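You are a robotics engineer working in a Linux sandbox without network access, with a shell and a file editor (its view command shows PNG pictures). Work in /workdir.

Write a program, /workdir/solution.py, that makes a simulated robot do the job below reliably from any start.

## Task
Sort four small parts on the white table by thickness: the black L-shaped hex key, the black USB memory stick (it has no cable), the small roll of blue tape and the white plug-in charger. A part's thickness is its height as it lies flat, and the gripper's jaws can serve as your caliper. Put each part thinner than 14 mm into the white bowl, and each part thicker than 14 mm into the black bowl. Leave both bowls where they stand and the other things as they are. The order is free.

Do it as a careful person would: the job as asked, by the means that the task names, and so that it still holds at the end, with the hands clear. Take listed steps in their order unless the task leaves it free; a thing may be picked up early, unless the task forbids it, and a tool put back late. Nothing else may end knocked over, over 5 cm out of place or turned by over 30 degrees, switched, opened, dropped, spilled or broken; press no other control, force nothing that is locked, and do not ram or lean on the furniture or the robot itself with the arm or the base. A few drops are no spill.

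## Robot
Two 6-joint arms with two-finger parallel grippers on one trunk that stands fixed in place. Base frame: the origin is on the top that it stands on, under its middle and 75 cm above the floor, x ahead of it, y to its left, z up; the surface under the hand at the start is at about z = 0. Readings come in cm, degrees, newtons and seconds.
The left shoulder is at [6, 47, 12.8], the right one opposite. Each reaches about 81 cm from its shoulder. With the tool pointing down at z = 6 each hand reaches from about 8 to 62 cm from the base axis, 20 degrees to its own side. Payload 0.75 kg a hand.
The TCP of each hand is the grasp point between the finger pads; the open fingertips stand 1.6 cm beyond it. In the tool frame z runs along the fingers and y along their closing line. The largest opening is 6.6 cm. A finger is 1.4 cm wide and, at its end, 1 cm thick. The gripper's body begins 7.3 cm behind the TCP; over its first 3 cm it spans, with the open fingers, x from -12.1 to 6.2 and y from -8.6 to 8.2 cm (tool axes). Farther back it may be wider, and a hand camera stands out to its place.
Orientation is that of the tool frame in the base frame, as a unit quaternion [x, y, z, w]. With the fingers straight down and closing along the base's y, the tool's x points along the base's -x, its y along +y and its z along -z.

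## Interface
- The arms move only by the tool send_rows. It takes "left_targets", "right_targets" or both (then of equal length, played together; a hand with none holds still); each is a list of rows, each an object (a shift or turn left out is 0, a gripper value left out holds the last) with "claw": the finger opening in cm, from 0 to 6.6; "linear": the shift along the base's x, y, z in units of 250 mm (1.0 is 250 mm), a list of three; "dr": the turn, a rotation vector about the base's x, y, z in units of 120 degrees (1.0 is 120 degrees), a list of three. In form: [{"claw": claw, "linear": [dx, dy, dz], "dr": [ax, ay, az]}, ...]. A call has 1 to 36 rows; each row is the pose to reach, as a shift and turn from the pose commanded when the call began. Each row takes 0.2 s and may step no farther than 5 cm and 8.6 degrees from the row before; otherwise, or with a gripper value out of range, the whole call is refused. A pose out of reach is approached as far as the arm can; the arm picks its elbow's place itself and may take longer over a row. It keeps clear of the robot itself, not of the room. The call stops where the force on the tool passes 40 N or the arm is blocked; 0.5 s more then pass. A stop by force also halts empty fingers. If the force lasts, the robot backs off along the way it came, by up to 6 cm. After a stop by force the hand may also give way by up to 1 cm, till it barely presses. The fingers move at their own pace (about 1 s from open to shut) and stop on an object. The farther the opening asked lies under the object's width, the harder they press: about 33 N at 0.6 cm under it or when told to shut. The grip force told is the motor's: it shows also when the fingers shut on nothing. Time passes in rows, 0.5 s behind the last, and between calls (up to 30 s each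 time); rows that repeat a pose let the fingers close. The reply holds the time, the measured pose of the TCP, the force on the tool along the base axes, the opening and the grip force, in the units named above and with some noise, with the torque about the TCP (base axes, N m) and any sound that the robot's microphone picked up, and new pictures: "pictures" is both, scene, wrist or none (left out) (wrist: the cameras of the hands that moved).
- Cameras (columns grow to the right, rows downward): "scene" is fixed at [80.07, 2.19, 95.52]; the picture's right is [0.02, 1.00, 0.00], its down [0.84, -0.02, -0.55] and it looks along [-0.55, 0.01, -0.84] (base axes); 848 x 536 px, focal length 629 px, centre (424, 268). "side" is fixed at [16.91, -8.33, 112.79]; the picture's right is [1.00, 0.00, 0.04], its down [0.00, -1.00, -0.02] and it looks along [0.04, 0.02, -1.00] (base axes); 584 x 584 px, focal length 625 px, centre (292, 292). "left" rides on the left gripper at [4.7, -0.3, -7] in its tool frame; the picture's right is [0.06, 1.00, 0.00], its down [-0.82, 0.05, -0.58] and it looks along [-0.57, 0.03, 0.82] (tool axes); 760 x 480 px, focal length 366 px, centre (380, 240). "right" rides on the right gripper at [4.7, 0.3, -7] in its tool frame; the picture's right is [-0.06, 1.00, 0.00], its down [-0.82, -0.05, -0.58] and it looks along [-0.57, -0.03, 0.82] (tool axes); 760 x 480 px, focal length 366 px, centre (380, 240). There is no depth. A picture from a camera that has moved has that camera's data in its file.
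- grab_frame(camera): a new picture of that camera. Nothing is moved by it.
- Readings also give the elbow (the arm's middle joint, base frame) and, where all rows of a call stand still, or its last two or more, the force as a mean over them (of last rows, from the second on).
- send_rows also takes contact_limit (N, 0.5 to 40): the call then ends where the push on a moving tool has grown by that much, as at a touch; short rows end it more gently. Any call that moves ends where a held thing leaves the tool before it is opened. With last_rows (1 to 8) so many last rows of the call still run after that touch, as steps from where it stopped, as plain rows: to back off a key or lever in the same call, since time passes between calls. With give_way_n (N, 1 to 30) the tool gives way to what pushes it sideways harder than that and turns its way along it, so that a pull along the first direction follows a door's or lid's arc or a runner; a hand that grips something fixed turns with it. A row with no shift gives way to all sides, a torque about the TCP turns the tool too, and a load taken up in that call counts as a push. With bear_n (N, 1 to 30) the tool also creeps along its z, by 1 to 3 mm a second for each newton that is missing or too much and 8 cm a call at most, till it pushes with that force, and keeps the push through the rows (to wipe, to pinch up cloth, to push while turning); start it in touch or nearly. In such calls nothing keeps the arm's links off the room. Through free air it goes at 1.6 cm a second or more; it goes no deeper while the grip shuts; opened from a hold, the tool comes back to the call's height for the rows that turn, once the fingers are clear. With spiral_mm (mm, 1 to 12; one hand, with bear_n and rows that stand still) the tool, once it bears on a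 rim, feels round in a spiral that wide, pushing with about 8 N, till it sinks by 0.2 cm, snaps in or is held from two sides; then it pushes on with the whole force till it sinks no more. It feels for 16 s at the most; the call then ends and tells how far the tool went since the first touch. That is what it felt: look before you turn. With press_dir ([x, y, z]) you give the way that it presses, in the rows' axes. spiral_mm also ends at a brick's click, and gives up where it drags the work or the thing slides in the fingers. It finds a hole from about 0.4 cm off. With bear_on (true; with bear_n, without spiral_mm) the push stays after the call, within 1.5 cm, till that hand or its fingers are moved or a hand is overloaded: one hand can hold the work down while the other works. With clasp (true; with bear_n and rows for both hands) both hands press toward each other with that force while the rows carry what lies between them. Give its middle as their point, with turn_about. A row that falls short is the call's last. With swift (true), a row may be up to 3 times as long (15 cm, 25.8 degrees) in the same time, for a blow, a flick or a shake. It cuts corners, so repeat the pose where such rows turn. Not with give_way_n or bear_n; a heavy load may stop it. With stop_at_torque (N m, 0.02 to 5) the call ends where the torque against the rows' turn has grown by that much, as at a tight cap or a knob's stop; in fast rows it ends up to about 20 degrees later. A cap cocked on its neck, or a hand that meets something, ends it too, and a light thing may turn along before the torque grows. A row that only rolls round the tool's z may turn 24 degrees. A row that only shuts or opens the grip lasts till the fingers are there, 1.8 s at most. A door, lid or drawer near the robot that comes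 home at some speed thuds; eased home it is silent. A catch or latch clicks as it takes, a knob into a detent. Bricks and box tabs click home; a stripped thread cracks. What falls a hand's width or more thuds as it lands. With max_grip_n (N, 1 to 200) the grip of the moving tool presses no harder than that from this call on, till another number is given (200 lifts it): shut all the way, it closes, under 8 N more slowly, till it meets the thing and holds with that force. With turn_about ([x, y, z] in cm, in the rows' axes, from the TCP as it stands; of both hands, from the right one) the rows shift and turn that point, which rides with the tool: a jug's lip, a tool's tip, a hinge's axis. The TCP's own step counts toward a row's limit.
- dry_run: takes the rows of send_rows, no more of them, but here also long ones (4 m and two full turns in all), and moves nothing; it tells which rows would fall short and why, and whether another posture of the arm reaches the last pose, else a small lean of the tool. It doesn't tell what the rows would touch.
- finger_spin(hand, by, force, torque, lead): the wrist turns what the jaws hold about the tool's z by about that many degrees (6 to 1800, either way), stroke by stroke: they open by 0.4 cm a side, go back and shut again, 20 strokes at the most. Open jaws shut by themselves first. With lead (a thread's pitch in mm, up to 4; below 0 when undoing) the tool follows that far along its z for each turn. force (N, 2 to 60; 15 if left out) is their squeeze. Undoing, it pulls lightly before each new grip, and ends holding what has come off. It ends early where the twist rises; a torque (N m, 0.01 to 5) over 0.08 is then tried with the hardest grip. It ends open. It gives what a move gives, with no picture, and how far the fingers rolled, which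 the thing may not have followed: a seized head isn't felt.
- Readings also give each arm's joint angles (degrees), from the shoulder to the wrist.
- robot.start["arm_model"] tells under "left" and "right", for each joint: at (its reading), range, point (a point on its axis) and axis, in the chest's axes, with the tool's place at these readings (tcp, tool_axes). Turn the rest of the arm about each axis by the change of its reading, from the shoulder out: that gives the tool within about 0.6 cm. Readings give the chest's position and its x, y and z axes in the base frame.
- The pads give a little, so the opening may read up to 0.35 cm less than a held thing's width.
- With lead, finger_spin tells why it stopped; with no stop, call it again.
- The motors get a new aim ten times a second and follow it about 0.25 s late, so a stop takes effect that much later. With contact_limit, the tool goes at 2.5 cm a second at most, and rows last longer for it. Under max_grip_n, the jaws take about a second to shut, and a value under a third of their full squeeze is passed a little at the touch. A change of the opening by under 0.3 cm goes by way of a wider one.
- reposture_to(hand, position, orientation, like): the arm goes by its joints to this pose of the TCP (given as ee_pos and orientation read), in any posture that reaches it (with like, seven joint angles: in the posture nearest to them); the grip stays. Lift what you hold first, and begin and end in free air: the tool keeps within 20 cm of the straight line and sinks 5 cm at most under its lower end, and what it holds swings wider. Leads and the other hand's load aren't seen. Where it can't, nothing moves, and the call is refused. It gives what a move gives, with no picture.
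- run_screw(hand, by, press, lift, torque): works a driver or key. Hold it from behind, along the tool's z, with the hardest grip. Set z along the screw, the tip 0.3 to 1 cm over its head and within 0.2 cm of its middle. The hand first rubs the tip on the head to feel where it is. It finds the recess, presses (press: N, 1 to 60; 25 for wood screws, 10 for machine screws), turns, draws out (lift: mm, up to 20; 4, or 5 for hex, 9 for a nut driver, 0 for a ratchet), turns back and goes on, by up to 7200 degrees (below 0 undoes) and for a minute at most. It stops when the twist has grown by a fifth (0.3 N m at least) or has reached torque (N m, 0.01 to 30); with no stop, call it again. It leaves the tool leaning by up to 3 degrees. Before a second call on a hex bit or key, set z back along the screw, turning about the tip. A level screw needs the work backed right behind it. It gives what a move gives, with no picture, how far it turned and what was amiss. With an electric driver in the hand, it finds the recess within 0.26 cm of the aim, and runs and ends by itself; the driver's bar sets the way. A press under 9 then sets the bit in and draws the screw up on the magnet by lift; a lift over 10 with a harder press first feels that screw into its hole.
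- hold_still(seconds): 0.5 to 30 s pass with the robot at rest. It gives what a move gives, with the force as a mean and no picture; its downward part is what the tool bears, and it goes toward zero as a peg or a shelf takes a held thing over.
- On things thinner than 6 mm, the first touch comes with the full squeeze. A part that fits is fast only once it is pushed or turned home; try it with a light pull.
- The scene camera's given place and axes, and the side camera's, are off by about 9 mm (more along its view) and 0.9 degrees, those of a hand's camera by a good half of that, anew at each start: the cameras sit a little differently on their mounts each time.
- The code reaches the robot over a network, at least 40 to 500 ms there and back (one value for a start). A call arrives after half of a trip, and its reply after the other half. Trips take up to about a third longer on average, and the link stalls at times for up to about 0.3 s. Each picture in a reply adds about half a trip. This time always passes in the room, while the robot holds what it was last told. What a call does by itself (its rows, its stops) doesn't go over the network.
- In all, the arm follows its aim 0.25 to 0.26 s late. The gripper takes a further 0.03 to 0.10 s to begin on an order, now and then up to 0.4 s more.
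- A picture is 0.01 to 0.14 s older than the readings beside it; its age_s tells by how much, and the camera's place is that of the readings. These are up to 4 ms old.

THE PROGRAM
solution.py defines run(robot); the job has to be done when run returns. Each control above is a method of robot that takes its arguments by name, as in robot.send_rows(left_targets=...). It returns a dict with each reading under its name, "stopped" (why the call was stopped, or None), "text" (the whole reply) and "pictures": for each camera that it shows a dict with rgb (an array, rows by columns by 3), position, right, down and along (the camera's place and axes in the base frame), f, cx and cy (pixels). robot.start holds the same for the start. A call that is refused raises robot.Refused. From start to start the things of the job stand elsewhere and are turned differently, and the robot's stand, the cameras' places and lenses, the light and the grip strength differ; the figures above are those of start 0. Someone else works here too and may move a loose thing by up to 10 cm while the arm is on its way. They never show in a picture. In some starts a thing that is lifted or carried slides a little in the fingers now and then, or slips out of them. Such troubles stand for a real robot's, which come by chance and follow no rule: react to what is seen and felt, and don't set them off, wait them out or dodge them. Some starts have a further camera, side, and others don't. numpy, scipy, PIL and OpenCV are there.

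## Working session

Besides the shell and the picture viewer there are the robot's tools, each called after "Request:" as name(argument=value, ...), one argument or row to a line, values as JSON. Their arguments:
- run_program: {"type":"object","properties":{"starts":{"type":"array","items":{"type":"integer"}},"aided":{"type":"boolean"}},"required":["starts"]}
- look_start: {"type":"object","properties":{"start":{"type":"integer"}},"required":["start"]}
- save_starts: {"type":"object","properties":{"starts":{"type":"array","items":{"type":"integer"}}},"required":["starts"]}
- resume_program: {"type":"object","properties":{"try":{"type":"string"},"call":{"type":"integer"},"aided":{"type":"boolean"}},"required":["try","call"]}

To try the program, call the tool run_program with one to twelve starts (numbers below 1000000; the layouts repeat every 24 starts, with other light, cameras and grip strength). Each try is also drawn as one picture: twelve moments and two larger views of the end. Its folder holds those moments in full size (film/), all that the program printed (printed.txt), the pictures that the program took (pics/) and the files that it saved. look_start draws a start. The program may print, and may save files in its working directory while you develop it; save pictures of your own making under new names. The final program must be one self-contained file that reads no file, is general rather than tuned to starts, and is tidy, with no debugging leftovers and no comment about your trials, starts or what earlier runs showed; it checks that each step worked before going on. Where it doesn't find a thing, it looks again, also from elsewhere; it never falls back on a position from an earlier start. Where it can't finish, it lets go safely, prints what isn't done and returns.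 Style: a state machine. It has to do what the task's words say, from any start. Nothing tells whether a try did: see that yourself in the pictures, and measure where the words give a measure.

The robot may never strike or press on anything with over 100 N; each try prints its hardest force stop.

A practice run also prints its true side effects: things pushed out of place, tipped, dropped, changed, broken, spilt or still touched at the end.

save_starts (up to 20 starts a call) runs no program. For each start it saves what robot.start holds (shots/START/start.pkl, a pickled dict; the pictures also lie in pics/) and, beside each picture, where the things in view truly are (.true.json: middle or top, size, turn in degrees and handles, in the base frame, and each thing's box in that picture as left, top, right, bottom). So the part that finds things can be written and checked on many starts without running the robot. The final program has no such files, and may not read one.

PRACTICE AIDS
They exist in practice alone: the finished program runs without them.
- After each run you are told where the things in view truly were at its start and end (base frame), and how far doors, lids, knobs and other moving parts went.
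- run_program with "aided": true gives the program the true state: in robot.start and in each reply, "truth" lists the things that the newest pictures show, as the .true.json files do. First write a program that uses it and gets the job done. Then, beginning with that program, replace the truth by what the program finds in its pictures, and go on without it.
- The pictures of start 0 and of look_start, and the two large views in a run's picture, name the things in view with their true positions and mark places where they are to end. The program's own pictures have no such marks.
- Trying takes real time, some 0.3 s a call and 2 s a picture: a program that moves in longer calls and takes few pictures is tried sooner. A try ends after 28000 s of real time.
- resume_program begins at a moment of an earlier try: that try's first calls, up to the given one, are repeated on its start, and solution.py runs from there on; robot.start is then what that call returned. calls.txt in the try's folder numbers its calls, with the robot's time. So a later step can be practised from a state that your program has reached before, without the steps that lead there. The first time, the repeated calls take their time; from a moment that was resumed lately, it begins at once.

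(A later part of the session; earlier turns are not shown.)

```bash
cd /workdir/dev; sed -n 300,360p m_job.py; cat m_head.py m_motion.py
```

```text
                    return False
        if near.score < min(0.62, 0.8 * last.score) * np.clip(near.seen / view.enough, 0.5, 1):
            raise Setback(f"the {part} is no longer in sight")
        self.known[part] = near
        for name in self.bowls_near(near.place, 18):        # the camera's error shifts them alike
            self.known[name].place = self.known[name].place + near.place - last.place
        return True

    def vantage(self, pose, gap):
        """A pose and opening that show more of a part: farther back and wide open, if there is room."""
        for back in (2.4, 1.2, 0):
            backed = self.arm.eased(pose.shifted(np.r_[-back * unit(pose.yaw), 0]))
            if self.room([backed], MAX_GAP)[0] > AMPLE:
                return backed, MAX_GAP
        return self.arm.eased(pose), gap

    def grasp_cost(self, grasp, sighting):
        """What speaks against the grasp from the room round it."""
        arm, depth = grasp.arm, grasp.depth(sighting)
        poses = [grasp.pose(sighting, height) for height in (depth, depth + SHEER, 4, 6.5, 9)]
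        stretch = max(arm.stretch(pose) for pose in poses[:3])
        if stretch > REACH + 1 or abs(arm.roll(poses[0])) > MAX_ROLL:
            return np.inf
        feet = np.array([(x, side * (grasp.gap / 2 + y), TIPS[2])
                         for x in (-0.9, 0, 0.9) for y in (0, 0.7, 1.4) for side in (-1, 1)])
        feet = poses[0].point(feet)
        feet = feet[np.linalg.norm(feet[:, :2] - sighting.place, axis=1) > 2.0 * (sighting.look.period == 0)]
        cluttered = 0 if grasp.drags else self.view.clutter(feet)
        return (self.crowding(poses + [arm.eased(poses[0].at_least(CRUISE))], grasp.gap) + 8 * cluttered
                + 3 * self.blindness(poses[2], sighting.outline[::4]) + abs(arm.roll(poses[0])) / 120
                + 0.3 * max(0, arm.stretch(poses[3]) - REACH + 3))

    def ranked(self, grasps, sighting, bowl, failed):
        """Costs and grasps from best to worst; the room round one is weighed only once it could be the next."""
        def own_cost(grasp):
            repeated = sum(grasp.grip == other.grip and grasp.turn == other.turn for other in failed)
            return (grasp.grip.cost + abs(grasp.tilt[0]) / 12 + abs(grasp.tilt[1]) / 5 + 1.5 * repeated
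                    + grasp.grip.width + PLAY - grasp.gap + self.arm_cost(grasp.arm, bowl)
                    + grasp.drags * (DRAG_COST - 2 * len(failed)))

        queue = sorted((own_cost(grasp), False, number) for number, grasp in enumerate(grasps))
        while queue and np.isfinite(queue[0][0]):
            cost, weighed, number = heapq.heappop(queue)
            if weighed:
                yield cost, grasps[number]
            else:
                heapq.heappush(queue, (cost + self.grasp_cost(grasps[number], sighting), True, number))

    def plan_grasp(self, part, bowl, failed):
        """The best grasp that the robot can reach or, where all are poor, a way to drag the part."""
        sighting = self.known[part]
        look = sighting.look
        holds = [Grasp(arm, grip, turn, tilt, grip.width + play) for arm, grip, turn, tilt, play
                 in itertools.product(self.arms, look.grips, (90, -90), TILTS, (PLAY, 1.5))]
        holds = [grasp for grasp in holds if grasp.rise < 0.6 * look.height + 0.1]
        presses = [Grip(grip.point, 0, 0, grip.cost / 2) for grip in look.grips[::len(look.grips) // 7 + 1]]
        drags = [Grasp(arm, grip, turn, (lean, 0), PLAY) for arm, grip, turn, lean
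                 in itertools.product(self.arms, presses, range(0, 360, 30), LEANS)]
        for _, grasp in heapq.merge(*(itertools.islice(self.ranked(grasps, sighting, bowl, failed), 25)
                                      for grasps in (holds, drags)), key=lambda option: option[0]):
            lowest = grasp.pose(sighting, grasp.depth(sighting) - 0.6)
"""Sorts four small parts into two bowls by their measured thickness.

The fixed cameras give leads, a hand camera confirms them and guides the hand, and the jaws
take the measure. Lengths are in cm and angles in degrees, in the base frame unless noted.
"""
import heapq
import itertools
from collections import Counter
from dataclasses import dataclass, field
from enum import Enum, auto

import cv2
import numpy as np
from scipy import fft, ndimage
from scipy.spatial.transform import Rotation

# --------------------------------------------------------------------------------------
# Poses and the room that the hand needs
# --------------------------------------------------------------------------------------

FINGERS_DOWN = Rotation.from_quat([0, 1, 0, 0])
MAX_GAP = 6.6
TIPS = np.array([0, 0, 1.6])        # these three in the tool frame
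WRIST = np.array([0, 0, -20.0])
LENS = np.array([4.7, 0, -7.0])
REACH = 58.5                        # shoulder to wrist, with the elbow still bent
SHEER = 1.2                         # the hand comes in along its fingers, and straight down this last bit
MAX_ROLL = 155.0                    # the wrist's turn against the arm's heading


def wrap(angle):
    return (angle + 180.0) % 360.0 - 180.0


def unit(angle):
    return np.array([np.cos(np.radians(angle)), np.sin(np.radians(angle))])


def bearing(vector):
    return float(np.degrees(np.arctan2(vector[1], vector[0])))


def spin(angle):
    """The plane rotation by this angle, for row vectors."""
    return np.array([unit(angle), unit(angle + 90)])


def apart(a, b):
    """The distance between two places as seen from above."""
    return float(np.hypot(a[0] - b[0], a[1] - b[1]))


@dataclass
class Pose:
    """A TCP pose. The hand camera faces along yaw; the fingertips lean toward lean."""
    place: np.ndarray
    yaw: float
    lean: np.ndarray = field(default_factory=lambda: np.zeros(2))

    def __post_init__(self):
        self.place = np.array(self.place, float)
        self.turn = (Rotation.from_rotvec([self.lean[1], -self.lean[0], 0], degrees=True)
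                     * Rotation.from_rotvec([0, 0, self.yaw], degrees=True) * FINGERS_DOWN)
        self.axes = self.turn.as_matrix()

    @staticmethod
    def read(place, quaternion):
        turn = Rotation.from_quat(quaternion)
        fingers = turn.apply([0, 0, 1])
        lean = np.degrees(np.arccos(np.clip(-fingers[2], -1, 1))) * unit(bearing(fingers))
        upright = Rotation.from_rotvec([-lean[1], lean[0], 0], degrees=True) * turn
        return Pose(place, bearing(upright.apply([-1, 0, 0])), lean)

    def point(self, in_tool):
        return self.place + np.asarray(in_tool) @ self.axes.T

    def shifted(self, by):
        return Pose(self.place + by, self.yaw, self.lean)

    def raised(self, by):
        return self.shifted([0, 0, by])

    def at_least(self, height):
        return self.raised(max(0.0, height - self.place[2]))

    @property
    def slant(self):
        """The level shift for each cm that the hand rises when it backs out along its fingers."""
        return self.axes[:2, 2] / self.axes[2, 2]

    def backed(self, rise):
        return self.shifted(np.r_[self.slant, 1] * max(0.0, rise))

    def tip_height(self, gap):
        """The height of the lowest corner of the fingertips."""
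        corners = [TIPS + (x, y, 0) for x in (-0.4, 0.4) for y in (-gap / 2, gap / 2)]
        return float(self.point(corners)[:, 2].min())


def hand_points(gap):
    """Points on the skin of the fingers, the rail, the camera mounts and the wrist (tool frame)."""
    points = []
    for z, width, thickness in ((1.6, 0.5, 0.3), (0, 0.8, 1.0), (-2.5, 1.4, 1.8), (-5, 2.0, 2.6)):
        points += [(x, side * (gap / 2 + y), z)
                   for x in (-width, width) for side in (-1, 1) for y in (0, thickness)]
    points += itertools.product((-3, 0, 3), (-8.6, -6, -3, 0, 3, 6, 8.6), (-7.5, -10.3))
    points += itertools.product((-12.1, -9, -6), (-3, 0, 3), (-8.5, -12))
    points += itertools.product((4.6, 6.2), (-1.2, 1.2), (-7, -9))
    points += itertools.product((-3, 3), (-3, 3), (-14, -20))
    return np.array(points, float)


@dataclass
class Post:
    """An upright round obstacle; its radius runs from foot to top."""
    centre: np.ndarray
    foot: float
    top: float
    height: float
    hollow: bool = False

    def distance(self, points):
        radial = np.linalg.norm(points[..., :2] - self.centre, axis=-1)
        wall = np.array([self.top - self.foot, self.height])
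        offset = np.stack([radial - self.foot, points[..., 2]], axis=-1)
        along = np.clip(offset @ wall / (wall @ wall), 0, 1)
        to_wall = np.linalg.norm(offset - along[..., None] * wall, axis=-1)
        if self.hollow:
            return to_wall
        inside = offset[..., 0] < wall[0] * np.clip(points[..., 2] / self.height, 0, 1)
        return np.where(inside, np.maximum(points[..., 2] - self.height, -to_wall), to_wall)


@dataclass
class Rod:
    """An obstacle round a line segment."""
    start: np.ndarray
    end: np.ndarray
    radius: float

    def distance(self, points):
        line = self.end - self.start
        along = np.clip((points - self.start) @ line / (line @ line), 0, 1)
        return np.linalg.norm(points - self.start - along[..., None] * line, axis=-1) - self.radius


def robot_body(shoulders):
    """The robot's fixed parts: the mast with its foot, and the arms' bases."""
    body = [Post(np.zeros(2), 4.9, 4.9, 4.5), Post(np.zeros(2), 4.2, 2.2, 10.5),
            Rod(np.array([0, 0, 8.0]), np.array([-17, 0, 60.0]), 1.8)]
    for shoulder in shoulders:
        body += [Post(shoulder[:2], 10.0, 10.0, 1.0), Post(shoulder[:2], 7.0, 7.0, 9.0),
                 Post(shoulder[:2], 7.0, 4.0, 17.0)]
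    return body


def keep_out(shoulders):
    """What the hand has to stay clear of: the body, and a wider drum round each arm's base."""
    return robot_body(shoulders) + [Post(shoulder[:2], 11.5, 11.5, 8.5) for shoulder in shoulders]


def distance(points, obstacles):
    return np.min([np.full(points.shape[:-1], 99.0)] + [each.distance(points) for each in obstacles], axis=0)


def clearance(poses, points, obstacles):
    """For each pose, the least distance from these tool-frame points to any obstacle."""
    return distance(np.array([pose.point(points) for pose in poses]), obstacles).min(axis=1)


def hidden(eye, points, obstacles, margin=0.0):
    """Which of the points an obstacle, grown by the margin, hides from the eye."""
    rays = points + np.geomspace(0.003, 1, 40)[:, None, None] * (eye - points)
    return np.any(distance(rays, obstacles) < margin, axis=0)


# --------------------------------------------------------------------------------------
# One arm
# --------------------------------------------------------------------------------------

class Setback(Exception):
    """A step did not work out."""


class Arm:
    def __init__(self, robot, name):
        self.robot, self.name = robot, name
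        start = robot.start
        self.shoulder = np.add(start["arm_model"][name]["point"][1], start["chest position"])
        self.reply = start
        self.aim = self.pose            # the pose last commanded
        self.mount = np.zeros(3)        # how far the camera sits off its given place (tool frame)

    @property
    def pose(self):
        return Pose.read(self.reply[self.name + "_ee_pos"], self.reply[self.name + "_orientation"])

    @property
    def gap(self):
        return self.reply[self.name + "_finger_gap"]

    @property
    def force(self):
        """The upward force on the tool, the joints' friction included."""
        return self.reply[self.name + "_force"][2]

    def heading(self, place):
        return bearing(place[:2] - self.shoulder[:2])

    def roll(self, pose):
        return wrap(pose.yaw - self.heading(pose.place))

    def stretch(self, pose):
        return float(np.linalg.norm(pose.point(WRIST) - self.shoulder))

    def eased(self, pose):
        """The pose, with the fingers leaning outward as far as the reach demands."""
        outward = unit(self.heading(pose.place))
        while self.stretch(pose) > REACH and pose.lean @ outward < 40:
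            pose = Pose(pose.place, pose.yaw, pose.lean + 3 * outward)
        return pose

    def between(self, a, b, step):
        """Evenly spaced poses after a up to b, swinging round the shoulder."""
        def polar(pose):
            heading = self.heading(pose.place)
            return np.r_[apart(pose.place, self.shoulder), heading, pose.place[2],
                         self.roll(pose), pose.lean @ spin(-heading)]

        first, change = polar(a), polar(b) - polar(a)
        arc = np.radians(change[1]) * max(first[0], first[0] + change[0])
        length = np.linalg.norm([change[0], arc, change[2]])
        turn = abs(change[1] + change[3]) + np.linalg.norm(change[4:]) + 0.7 * abs(change[1])
        count = int(np.ceil(max(length / step, turn / 8.0, 1)))
        poses = []
        for share in np.arange(1, count + 1) / count:
            radius, heading, z, roll, *lean = first + share * change
            place = np.r_[self.shoulder[:2] + radius * unit(heading), z]
            poses.append(Pose(place, heading + roll, lean @ spin(heading)))
        return poses

    def path(self, waypoints, step=4.0):
        corners = [self.aim, *waypoints]
        return [pose for a, b in zip(corners, corners[1:]) for pose in self.between(a, b, step)]

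    def rows(self, poses, gap):
        claw = {} if gap is None else {"claw": float(np.clip(gap, 0, MAX_GAP))}
        rows = [{"linear": ((pose.place - self.aim.place) / 25).tolist(),
                 "dr": ((pose.turn * self.aim.turn.inv()).as_rotvec(degrees=True) / 120).tolist(),
                 **claw} for pose in poses]
        return {self.name + "_targets": rows}

    def send(self, poses, gap=None, **options):
        """Plays the poses, in calls short enough to turn by less than half a turn."""
        for first in range(0, len(poses), 21):
            batch = poses[first:first + 21]
            try:
                self.reply = self.robot.send_rows(**self.rows(batch, gap), **options)
            except self.robot.Refused as refusal:
                raise Setback(f"a move was refused: {refusal}") from refusal
            if self.reply["stopped"] or "out of reach" in self.reply["text"]:
                self.aim = self.pose
                raise Setback(f"a move ended early: {self.reply['stopped'] or 'out of reach'}")
            self.aim = batch[-1]
        if np.linalg.norm(self.aim.place - self.pose.place) > 3.5:
            self.aim = self.pose

    def move(self, *waypoints, gap=None, step=4.0):
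        poses = self.path(waypoints, step)
        self.send(poses + poses[-1:], gap)

    def nudge(self, target, gap=None):
        """Moves by the difference between the target and the measured pose."""
        now = self.pose
        self.move(Pose(self.aim.place + target.place - now.place,
                       self.aim.yaw + wrap(target.yaw - now.yaw),
                       self.aim.lean + target.lean - now.lean), gap=gap, step=1.5)

    def set_gap(self, gap):
        self.send([self.aim] * 2, gap)

    def touch(self, target):
        """Sinks toward the target in small steps till the fingertips rest; returns their height.

        They rest when the hand lags behind a step and the upward force passes the joints' friction.
        That friction also holds the hand off its line, so on the way it waits to be back on it.
        """
        fine = np.interp(apart(target.place, self.shoulder), (18, 40), (0.18, 0.3))
        friction, slowed, waits = 6.0, False, 0
        while True:
            before = self.pose.place
            above = before[2] - target.place[2]
            if above < -1.2:
                raise Setback("the fingertips met nothing")
            step = 0.7 if above > 1.3 and not slowed else fine
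            free = above > 0.6 and not slowed
            off_line = (target.backed(above - SHEER).place - before)[:2]
            if free and waits < 5 and np.linalg.norm(off_line) > 0.5:
                waits += 1
                self.move(self.aim.shifted([*0.8 * off_line, 0]))
                continue
            aside = 0.7 * free * (target.backed(above - step - SHEER).place - before)[:2]
            self.move(self.aim.shifted([*aside, -step]))
            sunk = before[2] - self.pose.place[2]
            slowed = sunk < 0.75 * step and self.force > friction + 2
            if sunk < 0.35 * step and self.force > friction + 6:
                height = self.pose.tip_height(self.gap)
                self.ease_off(0.6 * fine)
                return height
            if sunk > 0.9 * step:
                friction = max(friction, self.force)

    def ease_off(self, step):
        """Takes the push off the fingertips without lifting them."""
        rest = self.pose.place[2]
        for _ in range(5):
            self.move(self.aim.raised(step))
            if self.force < 1.5 or self.pose.place[2] > rest + 0.05:
                break

    def wipe(self, shift):
        """Moves level by the shift, bearing down lightly on what the fingertips rest on."""
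        shares = np.r_[0, 0, 0, np.linspace(0, 1, 14), 1]
        self.send([self.aim.shifted([*share * shift, 0]) for share in shares], bear_n=5, press_dir=[0, 0, -1])
        self.aim = self.pose.raised(-1.5)       # bearing down has sunk the command by about this much

    def can_reach(self, waypoints, gap):
        """Asks the robot whether it can run through these poses without meeting itself."""
        way, last = self.path(waypoints[:-1], 12.0), self.between([self.aim, *waypoints][-2], waypoints[-1], 2.0)
        poses = [pose for run, most in ((way, 26), (last, 10)) for pose in run[::-(len(run) // most + 1)][::-1]]
        try:
            return "fall short" not in self.robot.dry_run(**self.rows(poses, gap))["text"]
        except self.robot.Refused:
            return False
```

```bash
cd /workdir/dev; cat m_view.py m_find.py
```

```text
# --------------------------------------------------------------------------------------
# Pictures
# --------------------------------------------------------------------------------------

def sample(image, pixels, border=cv2.BORDER_REPLICATE):
    """The image's values at these pixels (column, row)."""
    where = np.clip(pixels, -9, 9999).astype(np.float32).reshape(-1, pixels.shape[-2], 2)
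    values = cv2.remap(image, where, None, cv2.INTER_LINEAR, borderMode=border)
    return values.reshape(pixels.shape[:-1] + image.shape[2:])


def finger_edge(side, gap):
    """The corners of one finger's outline as the hand camera sees it (tool frame)."""
    corners = np.array([[1.28, 1.42, -1.0], [0.77, 0.2, 1.62], [0.77, 0, 1.62],
                        [-0.21, 0, 1.62], [-1.19, 0.27, -1.0]])
    corners[:, 1] = side * (corners[:, 1] + gap / 2)
    return corners


class View:
    """A picture with its camera. A hand camera's view also knows where the fingers are."""

    def __init__(self, picture, body, hand=None, gap=MAX_GAP, mount=(0, 0, 0), bowls=()):
        self.body, self.bowls, self.hand, self.gap = body, list(bowls), hand, gap
        self.axes = np.array([picture["right"], picture["down"], picture["along"]], float)
        self.position = np.array(picture["position"], float)
        self.focal = picture["f"]
        self.centre = np.array([picture["cx"], picture["cy"]]) - 0.5
        rgb = cv2.GaussianBlur(np.asarray(picture["rgb"], np.float32), (0, 0), 0.8)
        self.free = np.ones(rgb.shape[:2], np.float32)
        self.enough = 0.35              # the share of an outline that has to be in view
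        if hand is not None:
            self.position += hand.axes @ mount
            self.cover_fingers()
        grey = rgb.mean(axis=2)
        low, high = np.percentile(grey[self.free > 0], [70, 90])
        table = np.median(rgb[(grey >= low) & (grey <= high) & (self.free > 0)], axis=0)
        red, green, blue = cv2.split(rgb / np.maximum(table, 1))
        low, high = np.minimum(np.minimum(red, green), blue), np.maximum(np.maximum(red, green), blue)
        warmth = (red - blue) / (red + blue + 0.1)
        neutral = high - low < 0.12
        # From close up, black shows highlights, the table shows shade, and a thin part is not blurred.
        gloss, shade, deep_shade, dark = (0.0, 0.6, 0.6, 0.68) if hand is None else (0.25, 0.45, 0.28, 0.57)
        dark += 0.3 * np.mean(grey[self.free > 0] > 250)     # an overexposed table is brighter than it reads
        white = np.log(low + 0.05)
        self.channels = {"dark": -np.log(high + 0.05), "black": -np.log(np.maximum(high, gloss) + 0.05),
                         "white": white, "blue": np.clip(-warmth, 0, 0.4),
                         "edge": np.minimum(np.hypot(*np.gradient(cv2.GaussianBlur(white, (0, 0), 1))), 0.05),
                         "cream": np.clip(cv2.GaussianBlur(warmth, (0, 0), 1.5), -0.02, 0.04)}
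        masks = {"dark": neutral & (high < dark), "black": high < 0.5, "white": neutral & (low > 0.6),
                 "blue": warmth < -0.17, "cream": (high - low < 0.16) & (low > 0.6),
                 "table": neutral & (low > shade), "grey": neutral & (low > deep_shade)}
        masks["edge"] = masks["white"]
        self.masks = {name: mask.astype(np.float32) for name, mask in masks.items()}

    def project(self, points):
        seen = (points - self.position) @ self.axes.T
        return self.centre + self.focal * seen[..., :2] / np.maximum(seen[..., 2:], 1e-3)

    def sees(self, pixels):
        return sample(self.free, pixels, cv2.BORDER_CONSTANT) > 0.99

    def hides(self, look, points, margin=0.0):
        """Which of a thing's points lie behind the body, grown by the margin, or for a part behind a bowl."""
        return (hidden(self.position, points, self.body, margin)
                | hidden(self.position, points, [] if look.is_bowl else self.bowls))

    def share(self, channel, points):
        """The share of these points, of those in view, that have the channel's colour."""
        pixels = self.project(points)
        seen = self.sees(pixels)
        return float(sample(self.masks[channel], pixels)[seen].sum() / max(seen.sum(), 1))

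    def clutter(self, points):
        """The share of these points that show something other than the white table."""
        pixels = self.project(points)
        return float(np.mean(self.sees(pixels) & (sample(self.masks["table"], pixels) < 0.5)))

    def cover_fingers(self):
        for side in (-1, 1):
            _, _, near, far, root = self.project(self.hand.point(finger_edge(side, self.gap)))
            outward = np.array([side, 0])
            corners = [near + 900 * outward + [0, 130], near - 5 * outward - [0, 5],
                       far - 5 * outward, far + 9 * (root - far) - 5 * outward, [380 + 2000 * side, 2000]]
            cv2.fillPoly(self.free, [np.round(corners).astype(np.int32)], 0)

    def cover(self, points):
        """Leaves out what lies behind these points, such as a thing in the fingers."""
        hull = cv2.convexHull(np.round(self.project(points)).astype(np.int32))
        cv2.fillPoly(self.free, [hull], 0)
        cv2.polylines(self.free, [hull], True, 0, 30)
        self.enough = 0.22

    def plan(self, image, corner, size, height, scale):
        """The image as seen from above on a level plane; rows run along y, columns along x."""
        camera = np.array([[self.focal, 0, self.centre[0]], [0, self.focal, self.centre[1]], [0, 0, 1]])
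        plane = np.column_stack([[1 / scale, 0, 0], [0, 1 / scale, 0],
                                 np.r_[corner, height] - self.position])
        shape = tuple(int(n) for n in np.multiply(size, scale))
        warped = cv2.warpPerspective(image, camera @ self.axes @ plane, shape,
                                     flags=cv2.INTER_LINEAR | cv2.WARP_INVERSE_MAP)
        a, b, c = self.axes[2] @ plane
        warped[a * np.arange(shape[0]) + b * np.arange(shape[1])[:, None] + c < 1] = 0
        return warped


def find_mount(views):
    """How far a hand camera sits off its given place (tool frame), from the fingers' outline."""
    def contrast(view, offsets, width):
        points, runs = [], []
        for side in (-1, 1):
            corners = finger_edge(side, view.gap)
            for first in (0, 2, 3):
                run = corners[first + 1] - corners[first]
                points += [corners[first] + share * run for share in np.linspace(0.05, 0.95, 9)]
                runs += [-side * run] * 9
        points = np.array(points) - offsets[:, None]
        pixels = view.project(view.hand.point(points))
        run = view.project(view.hand.point(points + 0.01 * np.array(runs))) - pixels
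        out = width * run[..., ::-1] * [1, -1] / np.linalg.norm(run, axis=-1, keepdims=True)
        dark = view.channels["dark"]
        return np.tanh((sample(dark, pixels - out) - sample(dark, pixels + out)) / 0.7).mean(axis=1)

    best = np.zeros(3)
    for span, count, width in ((1.8, 19, 6.0), (0.25, 9, 3.0), (0.08, 7, 1.5)):
        offsets = best + np.array(list(itertools.product(np.linspace(-span, span, count), repeat=3)))
        scores = np.mean([contrast(view, offsets, width) for view in views], axis=0)
        best = offsets[np.argmax(scores)]
    return best


# --------------------------------------------------------------------------------------
# The things of the job, and finding them by their outlines
# --------------------------------------------------------------------------------------

@dataclass
class Grip:
    """Where the jaws take a thing, in its own frame: they close along across, over width.

    With no width, the shut jaws only press on its top there.
    """
    point: tuple
    across: float
    width: float
    cost: float = 0.0


@dataclass
class Look:
    """How a thing looks when it lies one way, in its own frame.

    The outline runs round its top (upper) and its foot (lower); inward points to the side
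    where the channel is higher, by at least step. core holds points of the thing's own colour.
    doubt is taken off the score of a way to lie that is rare.
    """
    channel: str
    step: float
    upper: np.ndarray
    lower: np.ndarray
    inward: np.ndarray
    core: np.ndarray
    period: float
    grips: list = field(default_factory=list)
    doubt: float = 0.0

    @property
    def height(self):
        return float(self.upper[:, 2].max())

    @property
    def radius(self):
        return float(np.linalg.norm(self.upper[:, :2], axis=1).max())

    @property
    def is_bowl(self):
        return not self.grips


def level(points, z):
    return np.column_stack([points, np.full(len(points), z)])


def circle(radius, count=48):
    return radius * unit(np.arange(count) * 360 / count).T


def trace(chains):
    """Points along counter-clockwise chains of corners, with their inward normals."""
    points, inward = [], []
    for spacing, *corners in chains:
        for a, b in zip(corners, corners[1:]):
            run = np.subtract(b, a)
            count = max(1, round(np.linalg.norm(run) / spacing))
            points += [a + run * (i + 0.5) / count for i in range(count)]
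            inward += [unit(bearing(run) + 90)] * count
    return np.array(points), np.array(inward)


def block_look(channel, step, length, width, foot, top, doubt=0.0):
    """A box. A slim one's ends count for more, as they tell it from a piece of the key's shaft."""
    x, y, cut = length / 2, width / 2, 0.12 * width
    close = 0.3 if width > 1 else 0.08
    points, inward = trace([(0.3, (cut - x, -y), (x - cut, -y)), (close, (x, cut - y), (x, y - cut)),
                            (0.3, (x - cut, y), (cut - x, y)), (close, (-x, y - cut), (-x, cut - y))])
    grips = [Grip((off * (x - 1), 0), 90, width, 3 * abs(off)) for off in (0, -1, 1)]
    return Look(channel, step, level(points, top), level(points, foot), inward,
                level(points * 0.7, top), 180, grips, doubt)


def key_look(side):
    """The hex key, its long leg along x and its short leg toward side * y."""
    points, inward = trace([(0.5, (3.75, 0.27), (-4.75, 0.27), (-4.75, -0.27), (3.9, -0.27)),
                            (0.25, (3.9, -0.27), (4.5, -0.02), (4.75, 0.6), (4.75, 3.3), (4.2, 3.3),
                             (4.2, 0.75), (3.75, 0.27))])
    points, inward = points * [1, side], inward * [1, side]
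    outline = level(points, 0.25)
    grips = [Grip((x, 0), 90, 0.55, 0.4 * abs(x - 1)) for x in (-3.5, -2, -0.5, 1, 2.5)]
    grips.append(Grip((4.48, 2.0 * side), 0, 0.55, 2.0))
    return Look("dark", 0.5, outline, outline, inward, level(points + 0.27 * inward, 0.25), 360, grips)


def tape_look():
    """The roll of tape; it is taken by its wall, with one finger in the hole."""
    outer, inner = circle(3.05, 40), circle(2.0, 20)
    return Look("blue", 0.08, level(np.r_[outer, inner], 1.9), np.r_[level(outer, 0), level(inner, 1.9)],
                np.r_[circle(-1, 40), circle(1, 20)], level(circle(2.5, 24), 1.9), 0,
                [Grip(tuple(2.4 * unit(angle)), angle, 1.35) for angle in range(0, 360, 20)])


def standing_tape_look():
    """The roll of tape on its edge, its axis along y."""
    arc = 3.05 * unit(np.linspace(15, 165, 12)).T
    sides = [(x, side * 0.95, z) for side in (-1, 1) for x, z in arc]
    ends = [(side * 3.05, y, 0) for side in (-1, 1) for y in (-0.6, -0.2, 0.2, 0.6)]
    inward = [(0, -np.sign(y)) for _, y, _ in sides] + [(-np.sign(x), 0) for x, _, _ in ends]
    outline, middle = np.array(sides + ends), np.array([0, 0, 3.05])
    return Look("blue", 0.08, middle + outline, middle + outline * [1, 1, -1], np.array(inward),
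                middle + outline[:12] * [0.95, 0, 0.95], 180, [Grip((0, 0), 90, 1.9)], 0.04)


def white_bowl_looks():
    """The white bowl shows by its bright thin rim, and as a disc creamier than the table."""
    rim, disc = level(np.r_[circle(7.7), circle(7.0)], 6.7), level(circle(7.45), 6.7)
    core = level(circle(6, 24), 6.7)
    return [Look("white", 0.03, rim, rim, np.r_[circle(-1), circle(1)], core, 0),
            Look("cream", 0.007, disc, disc, circle(-1), core, 0)]


def sharp_rim_look():
    """Any sharp arc of the white bowl's size; a plate has such arcs too."""
    rim = level(np.r_[circle(7.75), circle(7.05)], 6.7)
    return Look("edge", 0.008, rim, rim, np.r_[circle(-1), circle(1)], level(circle(6, 24), 6.7), 0)


def black_bowl_look():
    return Look("black", 0.4, level(circle(8.5), 6.8), level(circle(5.5), 0.5), circle(-1),
                level(circle(6.8, 24), 6.8), 0)


LOOKS = {
    "hex key": [key_look(1), key_look(-1)],
    "USB stick": [block_look("dark", 0.5, 4.45, 1.8, 0.2, 0.7)],
    "tape": [tape_look()],
    "charger": [block_look("white", 0.09, 4.4, 3.5, 0.4, 2.2)],
    "white bowl": white_bowl_looks(),
    "black bowl": [black_bowl_look()],
}
TUMBLED_LOOKS = {                   # how a part may come to rest after a fall
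    "USB stick": [block_look("dark", 0.5, 4.45, 0.9, 0.2, 1.6, 0.04)],
    "tape": [standing_tape_look()],
    "charger": [block_look("white", 0.09, 4.4, 2.3, 0.4, 3.3, 0.04),
                block_look("white", 0.09, 3.5, 2.3, 0.4, 4.2, 0.06)],
}
FAINT_LOOKS = {"white bowl": [sharp_rim_look()]}     # these count only where the thing is known to stand


@dataclass
class Sighting:
    """A thing as found: score tells how well it fits, seen what share of its outline was in view."""
    look: Look
    place: np.ndarray
    yaw: float
    score: float = 0.0
    seen: float = 1.0

    def point(self, own):
        return self.place + np.asarray(own) @ spin(self.yaw)

    @property
    def outline(self):
        return lay_out(self.look.upper, np.r_[self.place, self.yaw, 1])

    @property
    def rating(self):
        return self.score * min(1, self.seen / 0.7)

    @property
    def merit(self):
        return self.score + 0.5 * self.rating

    @property
    def plain(self):
        """Whether this is beyond doubt."""
        return self.score > 0.74 if self.look.is_bowl else self.score > 0.8 and self.seen > 0.72


def lay_out(points, fits):
    """Own-frame points in the base frame, for one fit (x, y, yaw, size) or for each of many."""
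    x, y, yaw, size = np.moveaxis(fits, -1, 0)[..., None]
    cos, sin = size * np.cos(np.radians(yaw)), size * np.sin(np.radians(yaw))
    return np.stack([x + cos * points[:, 0] - sin * points[:, 1],
                     y + sin * points[:, 0] + cos * points[:, 1], 0 * x + points[:, 2]], axis=-1)


def edge_contrast(view, look, fits, width, shift=0.0):
    """The contrast across each point of the outline, in steps, and which points are in view."""
    image, inward = view.channels[look.channel], level(look.inward, 0)

    def across(outline):
        inner, outer = (view.project(lay_out(outline + (shift + w) * inward, fits))
                        for w in (width, -width))
        seen = view.sees(inner) & view.sees(outer)
        return np.where(seen, sample(image, inner) - sample(image, outer), 0), seen

    contrast, seen = across(look.upper)
    if look.lower is not look.upper:
        upper = lay_out(look.upper, fits)
        facing = np.sum((lay_out(look.upper + inward, fits) - upper) * (view.position - upper), axis=-1) < 0
        contrast = np.where(facing, np.maximum(contrast, across(look.lower)[0]), contrast)
    return contrast / look.step, seen


def colour_fit(view, look, fit):
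    """The share of the thing's own colour in it, as far as it shows beside what may hide it."""
    core = lay_out(look.core, fit)
    core = core[~view.hides(look, core, margin=1.2)]
    return view.share(look.channel, core) if len(core) > 0.22 * len(look.core) else 0.0


def bare_share(view, look, fit, seen):
    """The share of white table round the outline, leaving out the bowls, the body and its shade."""
    shares, bare = [], "table" if look.channel == "dark" else "grey"
    for edge in (look.upper, look.lower):
        ring = lay_out(edge - level(look.inward, 0), fit)
        clear = seen & ~view.hides(look, ring, margin=1.8)
        shares.append(view.share(bare, ring[clear if clear.mean() > 0.3 else seen | ~seen.any()]))
    return max(shares)


def propose(view, look, centre, reach, yaws, count):
    """Rough fits: where the edges in a plan view run as the outline does."""
    scale = 4.0 if look.is_bowl else 5.0 if view.hand is None else 7.0
    margin = int(np.ceil(look.radius * scale)) + 1
    corner, size = centre - reach - margin / scale, 2 * (reach + margin / scale) * np.ones(2)
    plan, free = (view.plan(image, corner, size, look.upper[:, 2].mean(), 2 * scale)
                  for image in (view.channels[look.channel], view.free))
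    free = cv2.erode(free, np.ones((9, 9)))[::2, ::2] > 0.99
    along_y, along_x = np.gradient(cv2.GaussianBlur(plan, (0, 0), 1.6)[::2, ::2])
    slope = (along_x + 1j * along_y) * free
    shape = [fft.next_fast_len(n) for n in slope.shape]
    spectrum = fft.fft2(slope / np.hypot(np.abs(slope), 0.3 * look.step), shape)
    best, best_yaw = np.full(slope.shape, -1, np.float32), np.zeros(slope.shape)
    for yaw in yaws:
        kernel = np.zeros(shape, np.complex64)
        columns, rows = np.round(look.upper[:, :2] @ spin(yaw) * scale).astype(int).T
        np.add.at(kernel, (-rows, -columns), look.inward @ spin(yaw) @ [1, -1j] / len(rows))
        match = fft.ifft2(spectrum * fft.fft2(kernel)).real[:len(slope), :slope.shape[1]]
        best_yaw[match > best] = yaw
        best = np.maximum(best, match)
    peaks = (best == ndimage.maximum_filter(best, int(1.6 * scale))) & (best > 0.1)
    rows, columns = np.array(np.nonzero(peaks[margin:-margin, margin:-margin])) + margin
    fits = np.column_stack([corner + np.column_stack([columns, rows]) / scale,
                            best_yaw[rows, columns], np.ones(len(rows))])
    ranked = (fit for fit in fits[np.argsort(-best[rows, columns])]
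              if view.share(look.channel, lay_out(look.core, fit)) > 0.25 and colour_fit(view, look, fit) > 0.4)
    return list(itertools.islice(ranked, count))


def refine(view, look, fit):
    """Fits the outline closely and rates it by its edges, its colour and the bare table round it."""
    pixel = np.linalg.norm(np.r_[fit[:2], look.height] - view.position) / view.focal
    width = max(1.4 * pixel, 0.35 if look.is_bowl else 0.1)
    steps = (-2, -1, 0, 1, 2)
    grid = np.array(list(itertools.product(steps, steps, steps if look.period else [0],
                                           [0] if view.hand is None else steps)))
    for step in (0.25, 0.12, 0.06, 0.03):
        fits = fit + grid * [step, step, np.degrees(step / look.radius), 0.08 * step]
        contrast, _ = edge_contrast(view, look, fits, max(step, width))
        fit = fits[np.argmax(np.tanh(contrast / 2.5).sum(axis=1))]
    slack = look.radius * (0.02 if view.hand is None or look.is_bowl else 0.05)
    tries = [edge_contrast(view, look, fit, width, shift) for shift in np.linspace(-slack, slack, 5)]
    found = np.clip(np.max([contrast for contrast, _ in tries], axis=0), 0, 1)
    outline = lay_out(look.upper, fit)
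    exposed = distance(outline, view.body) > 0.8
    seen = tries[2][1] & exposed & ~view.hides(look, outline)
    score = found[seen].sum() / max(seen.sum(), view.enough * len(seen))
    score *= min(1, colour_fit(view, look, fit) / 0.75)
    if not look.is_bowl and look.channel != "blue":
        score *= min(1, bare_share(view, look, fit, seen) / 0.85) ** 2
    return Sighting(look, fit[:2], float(fit[2]), float(score) - look.doubt, seen.sum() / max(exposed.sum(), 1))


def search(view, looks, centre, reach, count=5):
    """Sightings of a thing within reach of centre (along x and y), the best first."""
    sightings = []
    for look in looks:
        yaws = np.arange(0, look.period or 1, 30 / look.radius)
        fits = propose(view, look, np.asarray(centre, float), np.asarray(reach, float), yaws, count)
        sightings += [refine(view, look, fit) for fit in fits]
    return sorted(sightings, key=lambda sighting: -sighting.merit)


def track(view, last, reach):
    """The best fit that lies about as the last sighting did, even if little of it is in view."""
    yaws = last.yaw + np.arange(-12, 13, 4) * bool(last.look.period)
    fits = propose(view, last.look, last.place, np.full(2, reach), np.unique(yaws), 4)
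    sightings = [refine(view, last.look, fit) for fit in fits + [np.r_[last.place, last.yaw, 1]]]
    return max(sightings, key=lambda sighting: sighting.score - 0.05 * apart(sighting.place, last.place))


def area_in_bowl(view, bowl, channel):
    """How much of this colour lies in the bowl (cm2), thin highlights left out."""
    inside = np.zeros_like(view.free)
    rim = view.project(level(bowl.place + circle(bowl.look.radius - 1.2), bowl.look.height))
    cv2.fillPoly(inside, [np.round(rim).astype(np.int32)], 1)
    inside *= view.free
    coloured, least = view.masks[channel], 11
    if channel == "dark" and inside.any():
        coloured, least = view.channels["dark"] > np.median(view.channels["dark"][inside > 0]) + 0.36, 3
    found = (view.plan(coloured * inside, bowl.place - 9, (18, 18), 2.0, 10) > 0.5).astype(np.uint8)
    patch = cv2.getStructuringElement(cv2.MORPH_ELLIPSE, (least, least))
    return cv2.morphologyEx(found, cv2.MORPH_OPEN, patch).sum() / 100
```

```bash
cd /workdir/dev; cat wrap.py; cat mv.py; cat res.py; cat show.py; cat /tmp/t6.py; cat x_set.py; ls ../runs | tail -8
```

```text
# ---- development wrapper (never part of the final file) ----
import pickle as _pk, time as _tm
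def run(robot):
    LOG=[]; TR=[]; T={t['name']:t for t in robot.start.get('truth',[])}
    NM={'hex key':'hex key','USB stick':'usb stick','tape':'insulating tape','charger':'usb charger','white bowl':'cereal bowl','black bowl':'takeout bowl'}
    class R:
        start=robot.start; Refused=robot.Refused; n=0; t=0
        def __getattr__(s,k):
            f=getattr(robot,k)
            def g(**kw):
                r=f(**kw); R.n+=1; R.t=r.get('time_s',R.t)
                for t in r.get('truth') or []: T[t['name']]=t
                if k=='dry_run' and 'fall short' in r['text']: TR.append('      #dry: '+r['text'][:160])
                if k=='send_rows':
                    h=S.cell.arm.name
                    TR.append('      #%d t%.0f %s %s g%.2f F%s %s'%(R.n,R.t,h[0],np.round(r[h+'_ee_pos'],2).tolist(),r[h+'_finger_gap'],np.round(r[h+'_force']).tolist(),r['stopped'] or ''))
                    if 'sound' in r['text'] or 'thud' in r['text']: TR.append('    SOUND '+[l for l in r['text'].split('\n') if 'sound' in l or 'thud' in l][0][:200])
                return r
            return g
    if DROP_SIDE: R.start=dict(robot.start,pictures={k:v for k,v in robot.start['pictures'].items() if k!='side'})
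    S=Sorter(R()); c=S.cell
    pic=c.picture
    def picture(cam):
        p=pic(cam); a=c.arm
        LOG.append(dict(i=len(LOG),tag=cur[0],part=S.part,cam=cam,pic=dict(p,rgb=cv2.imencode('.jpg',p['rgb'],[1,97,cv2.IMWRITE_JPEG_SAMPLING_FACTOR,cv2.IMWRITE_JPEG_SAMPLING_FACTOR_444])[1]),truth=dict(T),pose=(a.reply[a.name+'_ee_pos'],a.reply[a.name+'_orientation']),gap=a.gap,mount=a.mount,load=c.load,found=[]))
        return p
    c.picture=picture; cur=['']
    se=search
    def search2(view,looks,*a,**k):
        name=next((n for n in LOOKS if looks and LOOKS[n][0] is looks[0]),'white bowl')
        if not looks: return []
        f=se(view,looks,*a,**k); t=T.get(NM[name])
        tp=np.array(t['centre'][:2])+np.array({'hex key':[0,-1.5],'USB stick':[-.65,0],'charger':[-.75,0]}.get(name,[0,0]))@spin(t['yaw']) if t else np.zeros(2)
        TR.append('    p%d %s %s: '%(len(LOG)-1,'wrist' if view.hand else 'fixed',name)+' '.join('[L%d %.2f s%.2f e%s]'%([l is x.look for l in looks].index(True),x.score,x.seen,np.round(x.place-tp,1).tolist()) for x in f[:2]))
        if view.hand and f: LOG[-1]['found'].append((name,f[0].outline,f[0].score))
        return f
    globals()['search']=search2
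    tk=track
    def track2(view,last,reach):
        x=tk(view,last,reach)
        TR.append('    p%d track %s: [%.2f s%.2f d%s]'%(len(LOG)-1,last.look.channel+('B' if last.look.is_bowl else ''),x.score,x.seen,np.round(x.place-last.place,1).tolist()))
        if not last.look.is_bowl: LOG[-1]['found'].append(('t',x.outline,x.score))
        return x
    globals()['track']=track2
    sb=area_in_bowl
    def sb2(view,bowl,part):
        x=sb(view,bowl,part); TR.append('    p%d inbowl %s %.1f'%(len(LOG)-1,part,x)); return x
    globals()['area_in_bowl']=sb2
    for st in State:
        n=st.name.lower()
        if hasattr(S,n):
            def w(f=getattr(S,n),n=n):
                cur[0]=n; TR.append('%s %s #%d t%.0f'%(n.upper(),S.part,R.n,R.t))
                try: r=f()
                except Setback as e: TR.append('  SETBACK %s'%e); raise
                if n=='approach': g=S.grasp; TR.append('    grasp %s pt%s roll%.0f tilt%s gap%.1f cost%.1f'%(g.arm.name,np.round(g.grip.point,1).tolist(),g.arm.roll(g.arm.aim),g.tilt,g.gap,c.grasp_cost(g,S.sighting)))
                return r
            setattr(S,n,w)
    t0=_tm.process_time()
    try: S.run()
    finally:
        _pk.dump(LOG,open('log.pkl','wb')); open('trace.txt','w').write('\n'.join(TR)+'\n')
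        print('cpu %.0f pics %d'%(_tm.process_time()-t0,len(LOG)))
from lib import *
for run in sys.argv[1:]:
    L=load(run); last={}
    for e in L:
        for n in ('hex key','usb stick','insulating tape','usb charger','cereal bowl','takeout bowl','marker pen'):
            t=e['truth'].get(n)
            if not t: continue
            c=np.array(t['centre'])
            if n in last and np.linalg.norm(c-last[n][0])>(0.7 if 'bowl' in n or 'marker' in n else 2.5) and c[2]<(4 if 'bowl' in n else 1.25) and last[n][0][2]<4: print(run,'p%d'%e['i'],e['tag'],e['part'],':',n,last[n][0][:2],'%.0f'%last[n][1],'->',c[:2],'%.0f'%t['yaw'])
            last[n]=(c,t['yaw'])
import sys,glob,re,pickle,numpy as np
for d in sorted(glob.glob('runs/%s_start*'%sys.argv[1]),key=lambda s:int(s.split('start')[1])):
    L=[l.strip() for l in open(d+'/printed.txt')]
    th=[re.search(r'(\d+) mm thick',l).group(1) for l in L if 'mm thick' in l]
    rest=[l.replace('; the commanded pose is now the measured one','').replace('a move ended early: ','').replace('(the readings are from after the stop)','')[:110] for l in L if 'mm thick' not in l and l!='all four parts are sorted']
    print(d[5:],'/'.join(th),'OK' if 'all four parts are sorted' in L else 'FAIL',' | '.join(rest))
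from lib import *
L=load(sys.argv[1]); ims=[]
for i in map(int,sys.argv[2].split(',')):
    e=L[i]; im=e['pic']['rgb'][...,::-1].copy()
    if e['cam'] in('left','right'):
        v=View(e['pic'],BODY,Pose.read(*e['pose']),e['gap'],e['mount'])
        for n,o,sc in e['found']:
            P=v.project(o)
            for q in P: cv2.circle(im,tuple(np.round(np.clip(q,-99,999)).astype(int).tolist()),2,(0,0,255),-1)
    cv2.putText(im,'%d %s %s '%(i,e['tag'],e['part'])+' '.join('%.2f'%f[2] for f in e['found']),(5,22),0,.8,(0,200,0),2); ims.append(im)
n=min(3,len(ims)); grid(ims,n,{1:1,2:.8,3:.6}[n])
import sys; sys.path.insert(0,'dev')
from lib import *
L=load(sys.argv[1]); ims=[]
for i in map(int,sys.argv[2].split(',')):
    e=L[i]; P=Pose.read(*e['pose']); v=View(e['pic'],BODY,P,e['gap'],e['mount'])
    if e['load'] is not None: v.cover(P.point(e['load']))
    im=e['pic']['rgb'][...,::-1].copy(); im[v.free==0]=im[v.free==0]//2+np.uint8([0,0,90])
    for n,o,sc in e['found']:
        for q in v.project(o): cv2.circle(im,tuple(np.round(np.clip(q,-99,999)).astype(int).tolist()),2,(0,0,255),-1)
    cv2.putText(im,'%d %s %s '%(i,e['tag'],e['part'])+' '.join('%.2f'%f[2] for f in e['found']),(5,22),0,.8,(0,200,0),2); ims.append(im)
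grid(ims,min(3,len(ims)),.6)

# set-down harness: the first carry of each part fails as if the bowl could not be seen
_carry=Sorter.carry
def _carry2(self):
    n=self.__dict__.setdefault('sets',Counter()); n[self.part]+=1
    return State.SET_DOWN if n[self.part]==1 else _carry(self)
Sorter.carry=_carry2
033_start141
033_start142
033_start143
033_start147
034_start139
034_start141
034_start144
034_start147
```

```bash
cd /workdir; cat runs/034_start147/printed.txt; grep -v '^      #' runs/034_start147/trace.txt | head -70
```

```text
harness put charger at [6.5 2.4] d 2.0 angle 2
charger: 23 mm thick, for the black bowl
harness skips tape
tape: 18 mm thick, for the black bowl
harness put USB stick at [ 3.4 -4.9] d 1.1 angle 128
approach: no grasp of the USB stick is in reach
approach: no grasp of the USB stick is in reach
approach: no grasp of the USB stick is in reach
harness put hex key at [  9.5 -36.3] d 1.3 angle 139
seize: the jaws stopped at 0 mm on the hex key
hex key: 4 mm thick, for the white bowl
approach: no grasp of the USB stick is in reach
approach: no grasp of the USB stick is in reach
approach: no grasp of the USB stick is in reach
approach: no grasp of the USB stick is in reach
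not done: USB stick
cpu 139 pics 88
SURVEY None #0 t0
    p3 fixed white bowl: [L0 0.92 s1.00 e[-0.9, -0.2]] [L1 0.80 s1.00 e[-1.2, -0.3]]
    p3 fixed white bowl: [L0 0.99 s1.00 e[-0.4, -0.2]] [L1 0.70 s1.00 e[-0.9, 0.1]]
    p3 fixed tape: [L0 1.00 s1.00 e[-0.9, 0.2]] [L0 0.46 s1.00 e[0.9, 0.0]]
    p3 fixed tape: [L0 1.00 s1.00 e[-0.3, -0.2]]
    p3 fixed black bowl: [L0 0.98 s1.00 e[-0.4, 0.3]] [L0 0.78 s1.00 e[1.6, 0.9]]
    p3 fixed black bowl: [L0 0.98 s1.00 e[-0.6, -0.3]] [L0 0.90 s0.64 e[-47.2, 38.6]]
    p3 fixed charger: [L0 0.87 s1.00 e[-1.0, 0.2]] [L0 0.78 s1.00 e[-16.1, -44.1]]
    p3 fixed charger: [L0 1.00 s1.00 e[-0.3, -0.2]] [L0 0.30 s1.00 e[-16.6, 33.9]]
    p3 fixed USB stick: [L0 0.99 s1.00 e[-1.2, -0.1]] [L0 0.00 s1.00 e[27.2, 28.9]]
    p3 fixed USB stick: [L0 0.98 s1.00 e[-0.4, -0.0]] [L0 0.00 s1.00 e[25.3, 24.3]]
    p3 fixed hex key: [L0 1.00 s1.00 e[-1.2, -0.3]] [L1 0.52 s1.00 e[-0.7, 0.0]]
    p3 fixed hex key: [L0 1.00 s1.00 e[-0.5, -0.1]] [L1 0.51 s1.00 e[-2.1, -6.2]]
    p4 wrist white bowl: [L1 0.92 s0.79 e[0.6, 0.4]] [L0 0.90 s0.76 e[0.8, 0.5]]
    p5 wrist black bowl: [L0 1.00 s0.65 e[0.7, 0.7]]
CHOOSE None #14 t22
FIND charger #14 t22
    p6 wrist charger: [L0 1.00 s1.00 e[0.8, -0.1]] [L0 0.44 s1.00 e[-14.2, 1.0]]
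    p7 track white: [1.00 s1.00 d[-0.6, 0.1]]
    p8 track white: [1.00 s0.74 d[-0.1, -0.1]]
    p9 wrist charger: [L0 1.00 s1.00 e[1.1, -0.2]] [L0 0.57 s1.00 e[-0.6, -0.9]]
APPROACH charger #42 t66
    p10 track white: [0.99 s1.00 d[-0.8, 0.4]]
    p11 track white: [1.00 s1.00 d[-0.1, -0.1]]
    grasp left pt[0.0, 0.0] roll109 tilt(-24, 0) gap5.8 cost0.9
FEEL_TOP charger #47 t76
    p12 track white: [1.00 s1.00 d[0.0, 0.6]]
STRADDLE charger #65 t99
SEIZE charger #83 t121
CARRY charger #86 t127
SET_DOWN charger #86 t127
SURVEY charger #106 t155
    p15 wrist white bowl: [L1 0.93 s0.81 e[0.6, 0.4]] [L0 0.85 s0.80 e[0.7, 0.5]]
    p16 wrist black bowl: [L0 0.96 s0.52 e[0.7, 0.0]]
CHOOSE charger #117 t172
FIND charger #117 t172
    p17 wrist charger: [L0 1.00 s1.00 e[0.8, 0.3]] [L2 0.65 s1.00 e[0.2, 0.4]]
    p17 wrist black bowl: [L0 0.94 s0.40 e[1.0, 0.9]] [L0 0.54 s0.40 e[-0.5, 1.8]]
APPROACH charger #120 t176
    p18 track white: [1.00 s1.00 d[-0.2, -0.1]]
    p19 track white: [1.00 s1.00 d[-0.3, -0.1]]
    grasp left pt[0.0, 0.0] roll-1 tilt(0, 0) gap5.8 cost0.0
STRADDLE charger #125 t182
SEIZE charger #141 t202
CARRY charger #143 t206
    p20 wrist black bowl: [L0 1.00 s0.25 e[0.9, 0.2]]
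RELEASE charger #147 t210
CONFIRM charger #153 t220
    p21 wrist black bowl: [L0 1.00 s0.60 e[0.8, 0.2]] [L0 0.41 s0.52 e[-1.8, -0.0]]
    p21 inbowl white 14.9
CHOOSE charger #156 t222
FIND tape #156 t222
    p22 wrist tape: [L0 1.00 s1.00 e[0.8, 0.2]]
    p23 wrist tape: [L0 1.00 s1.00 e[0.9, 0.1]]
    p23 wrist black bowl: 
APPROACH tape #164 t240
    p24 track blue: [1.00 s1.00 d[-0.3, 0.0]]
    p25 track blue: [1.00 s0.75 d[-0.3, -0.1]]
    grasp left pt[-2.3, -0.8] roll1 tilt(0, 0) gap3.6 cost0.0
FEEL_TOP tape #169 t245
    p26 track blue: [1.00 s0.68 d[-0.1, 0.2]]
    p26 wrist tape: [L0 1.00 s0.68 e[0.2, 0.1]] [L0 0.23 s0.32 e[0.6, 5.0]]
STRADDLE tape #187 t268
SEIZE tape #204 t288
CARRY tape #206 t292
SET_DOWN tape #206 t292
SURVEY tape #226 t316
    p29 wrist white bowl: [L1 0.93 s0.79 e[0.5, 0.4]] [L0 0.82 s0.79 e[0.7, 0.5]]
    p30 wrist black bowl: [L0 1.00 s0.69 e[0.6, 0.5]] [L0 0.22 s0.62 e[-3.8, -1.3]]
CHOOSE tape #237 t334
```

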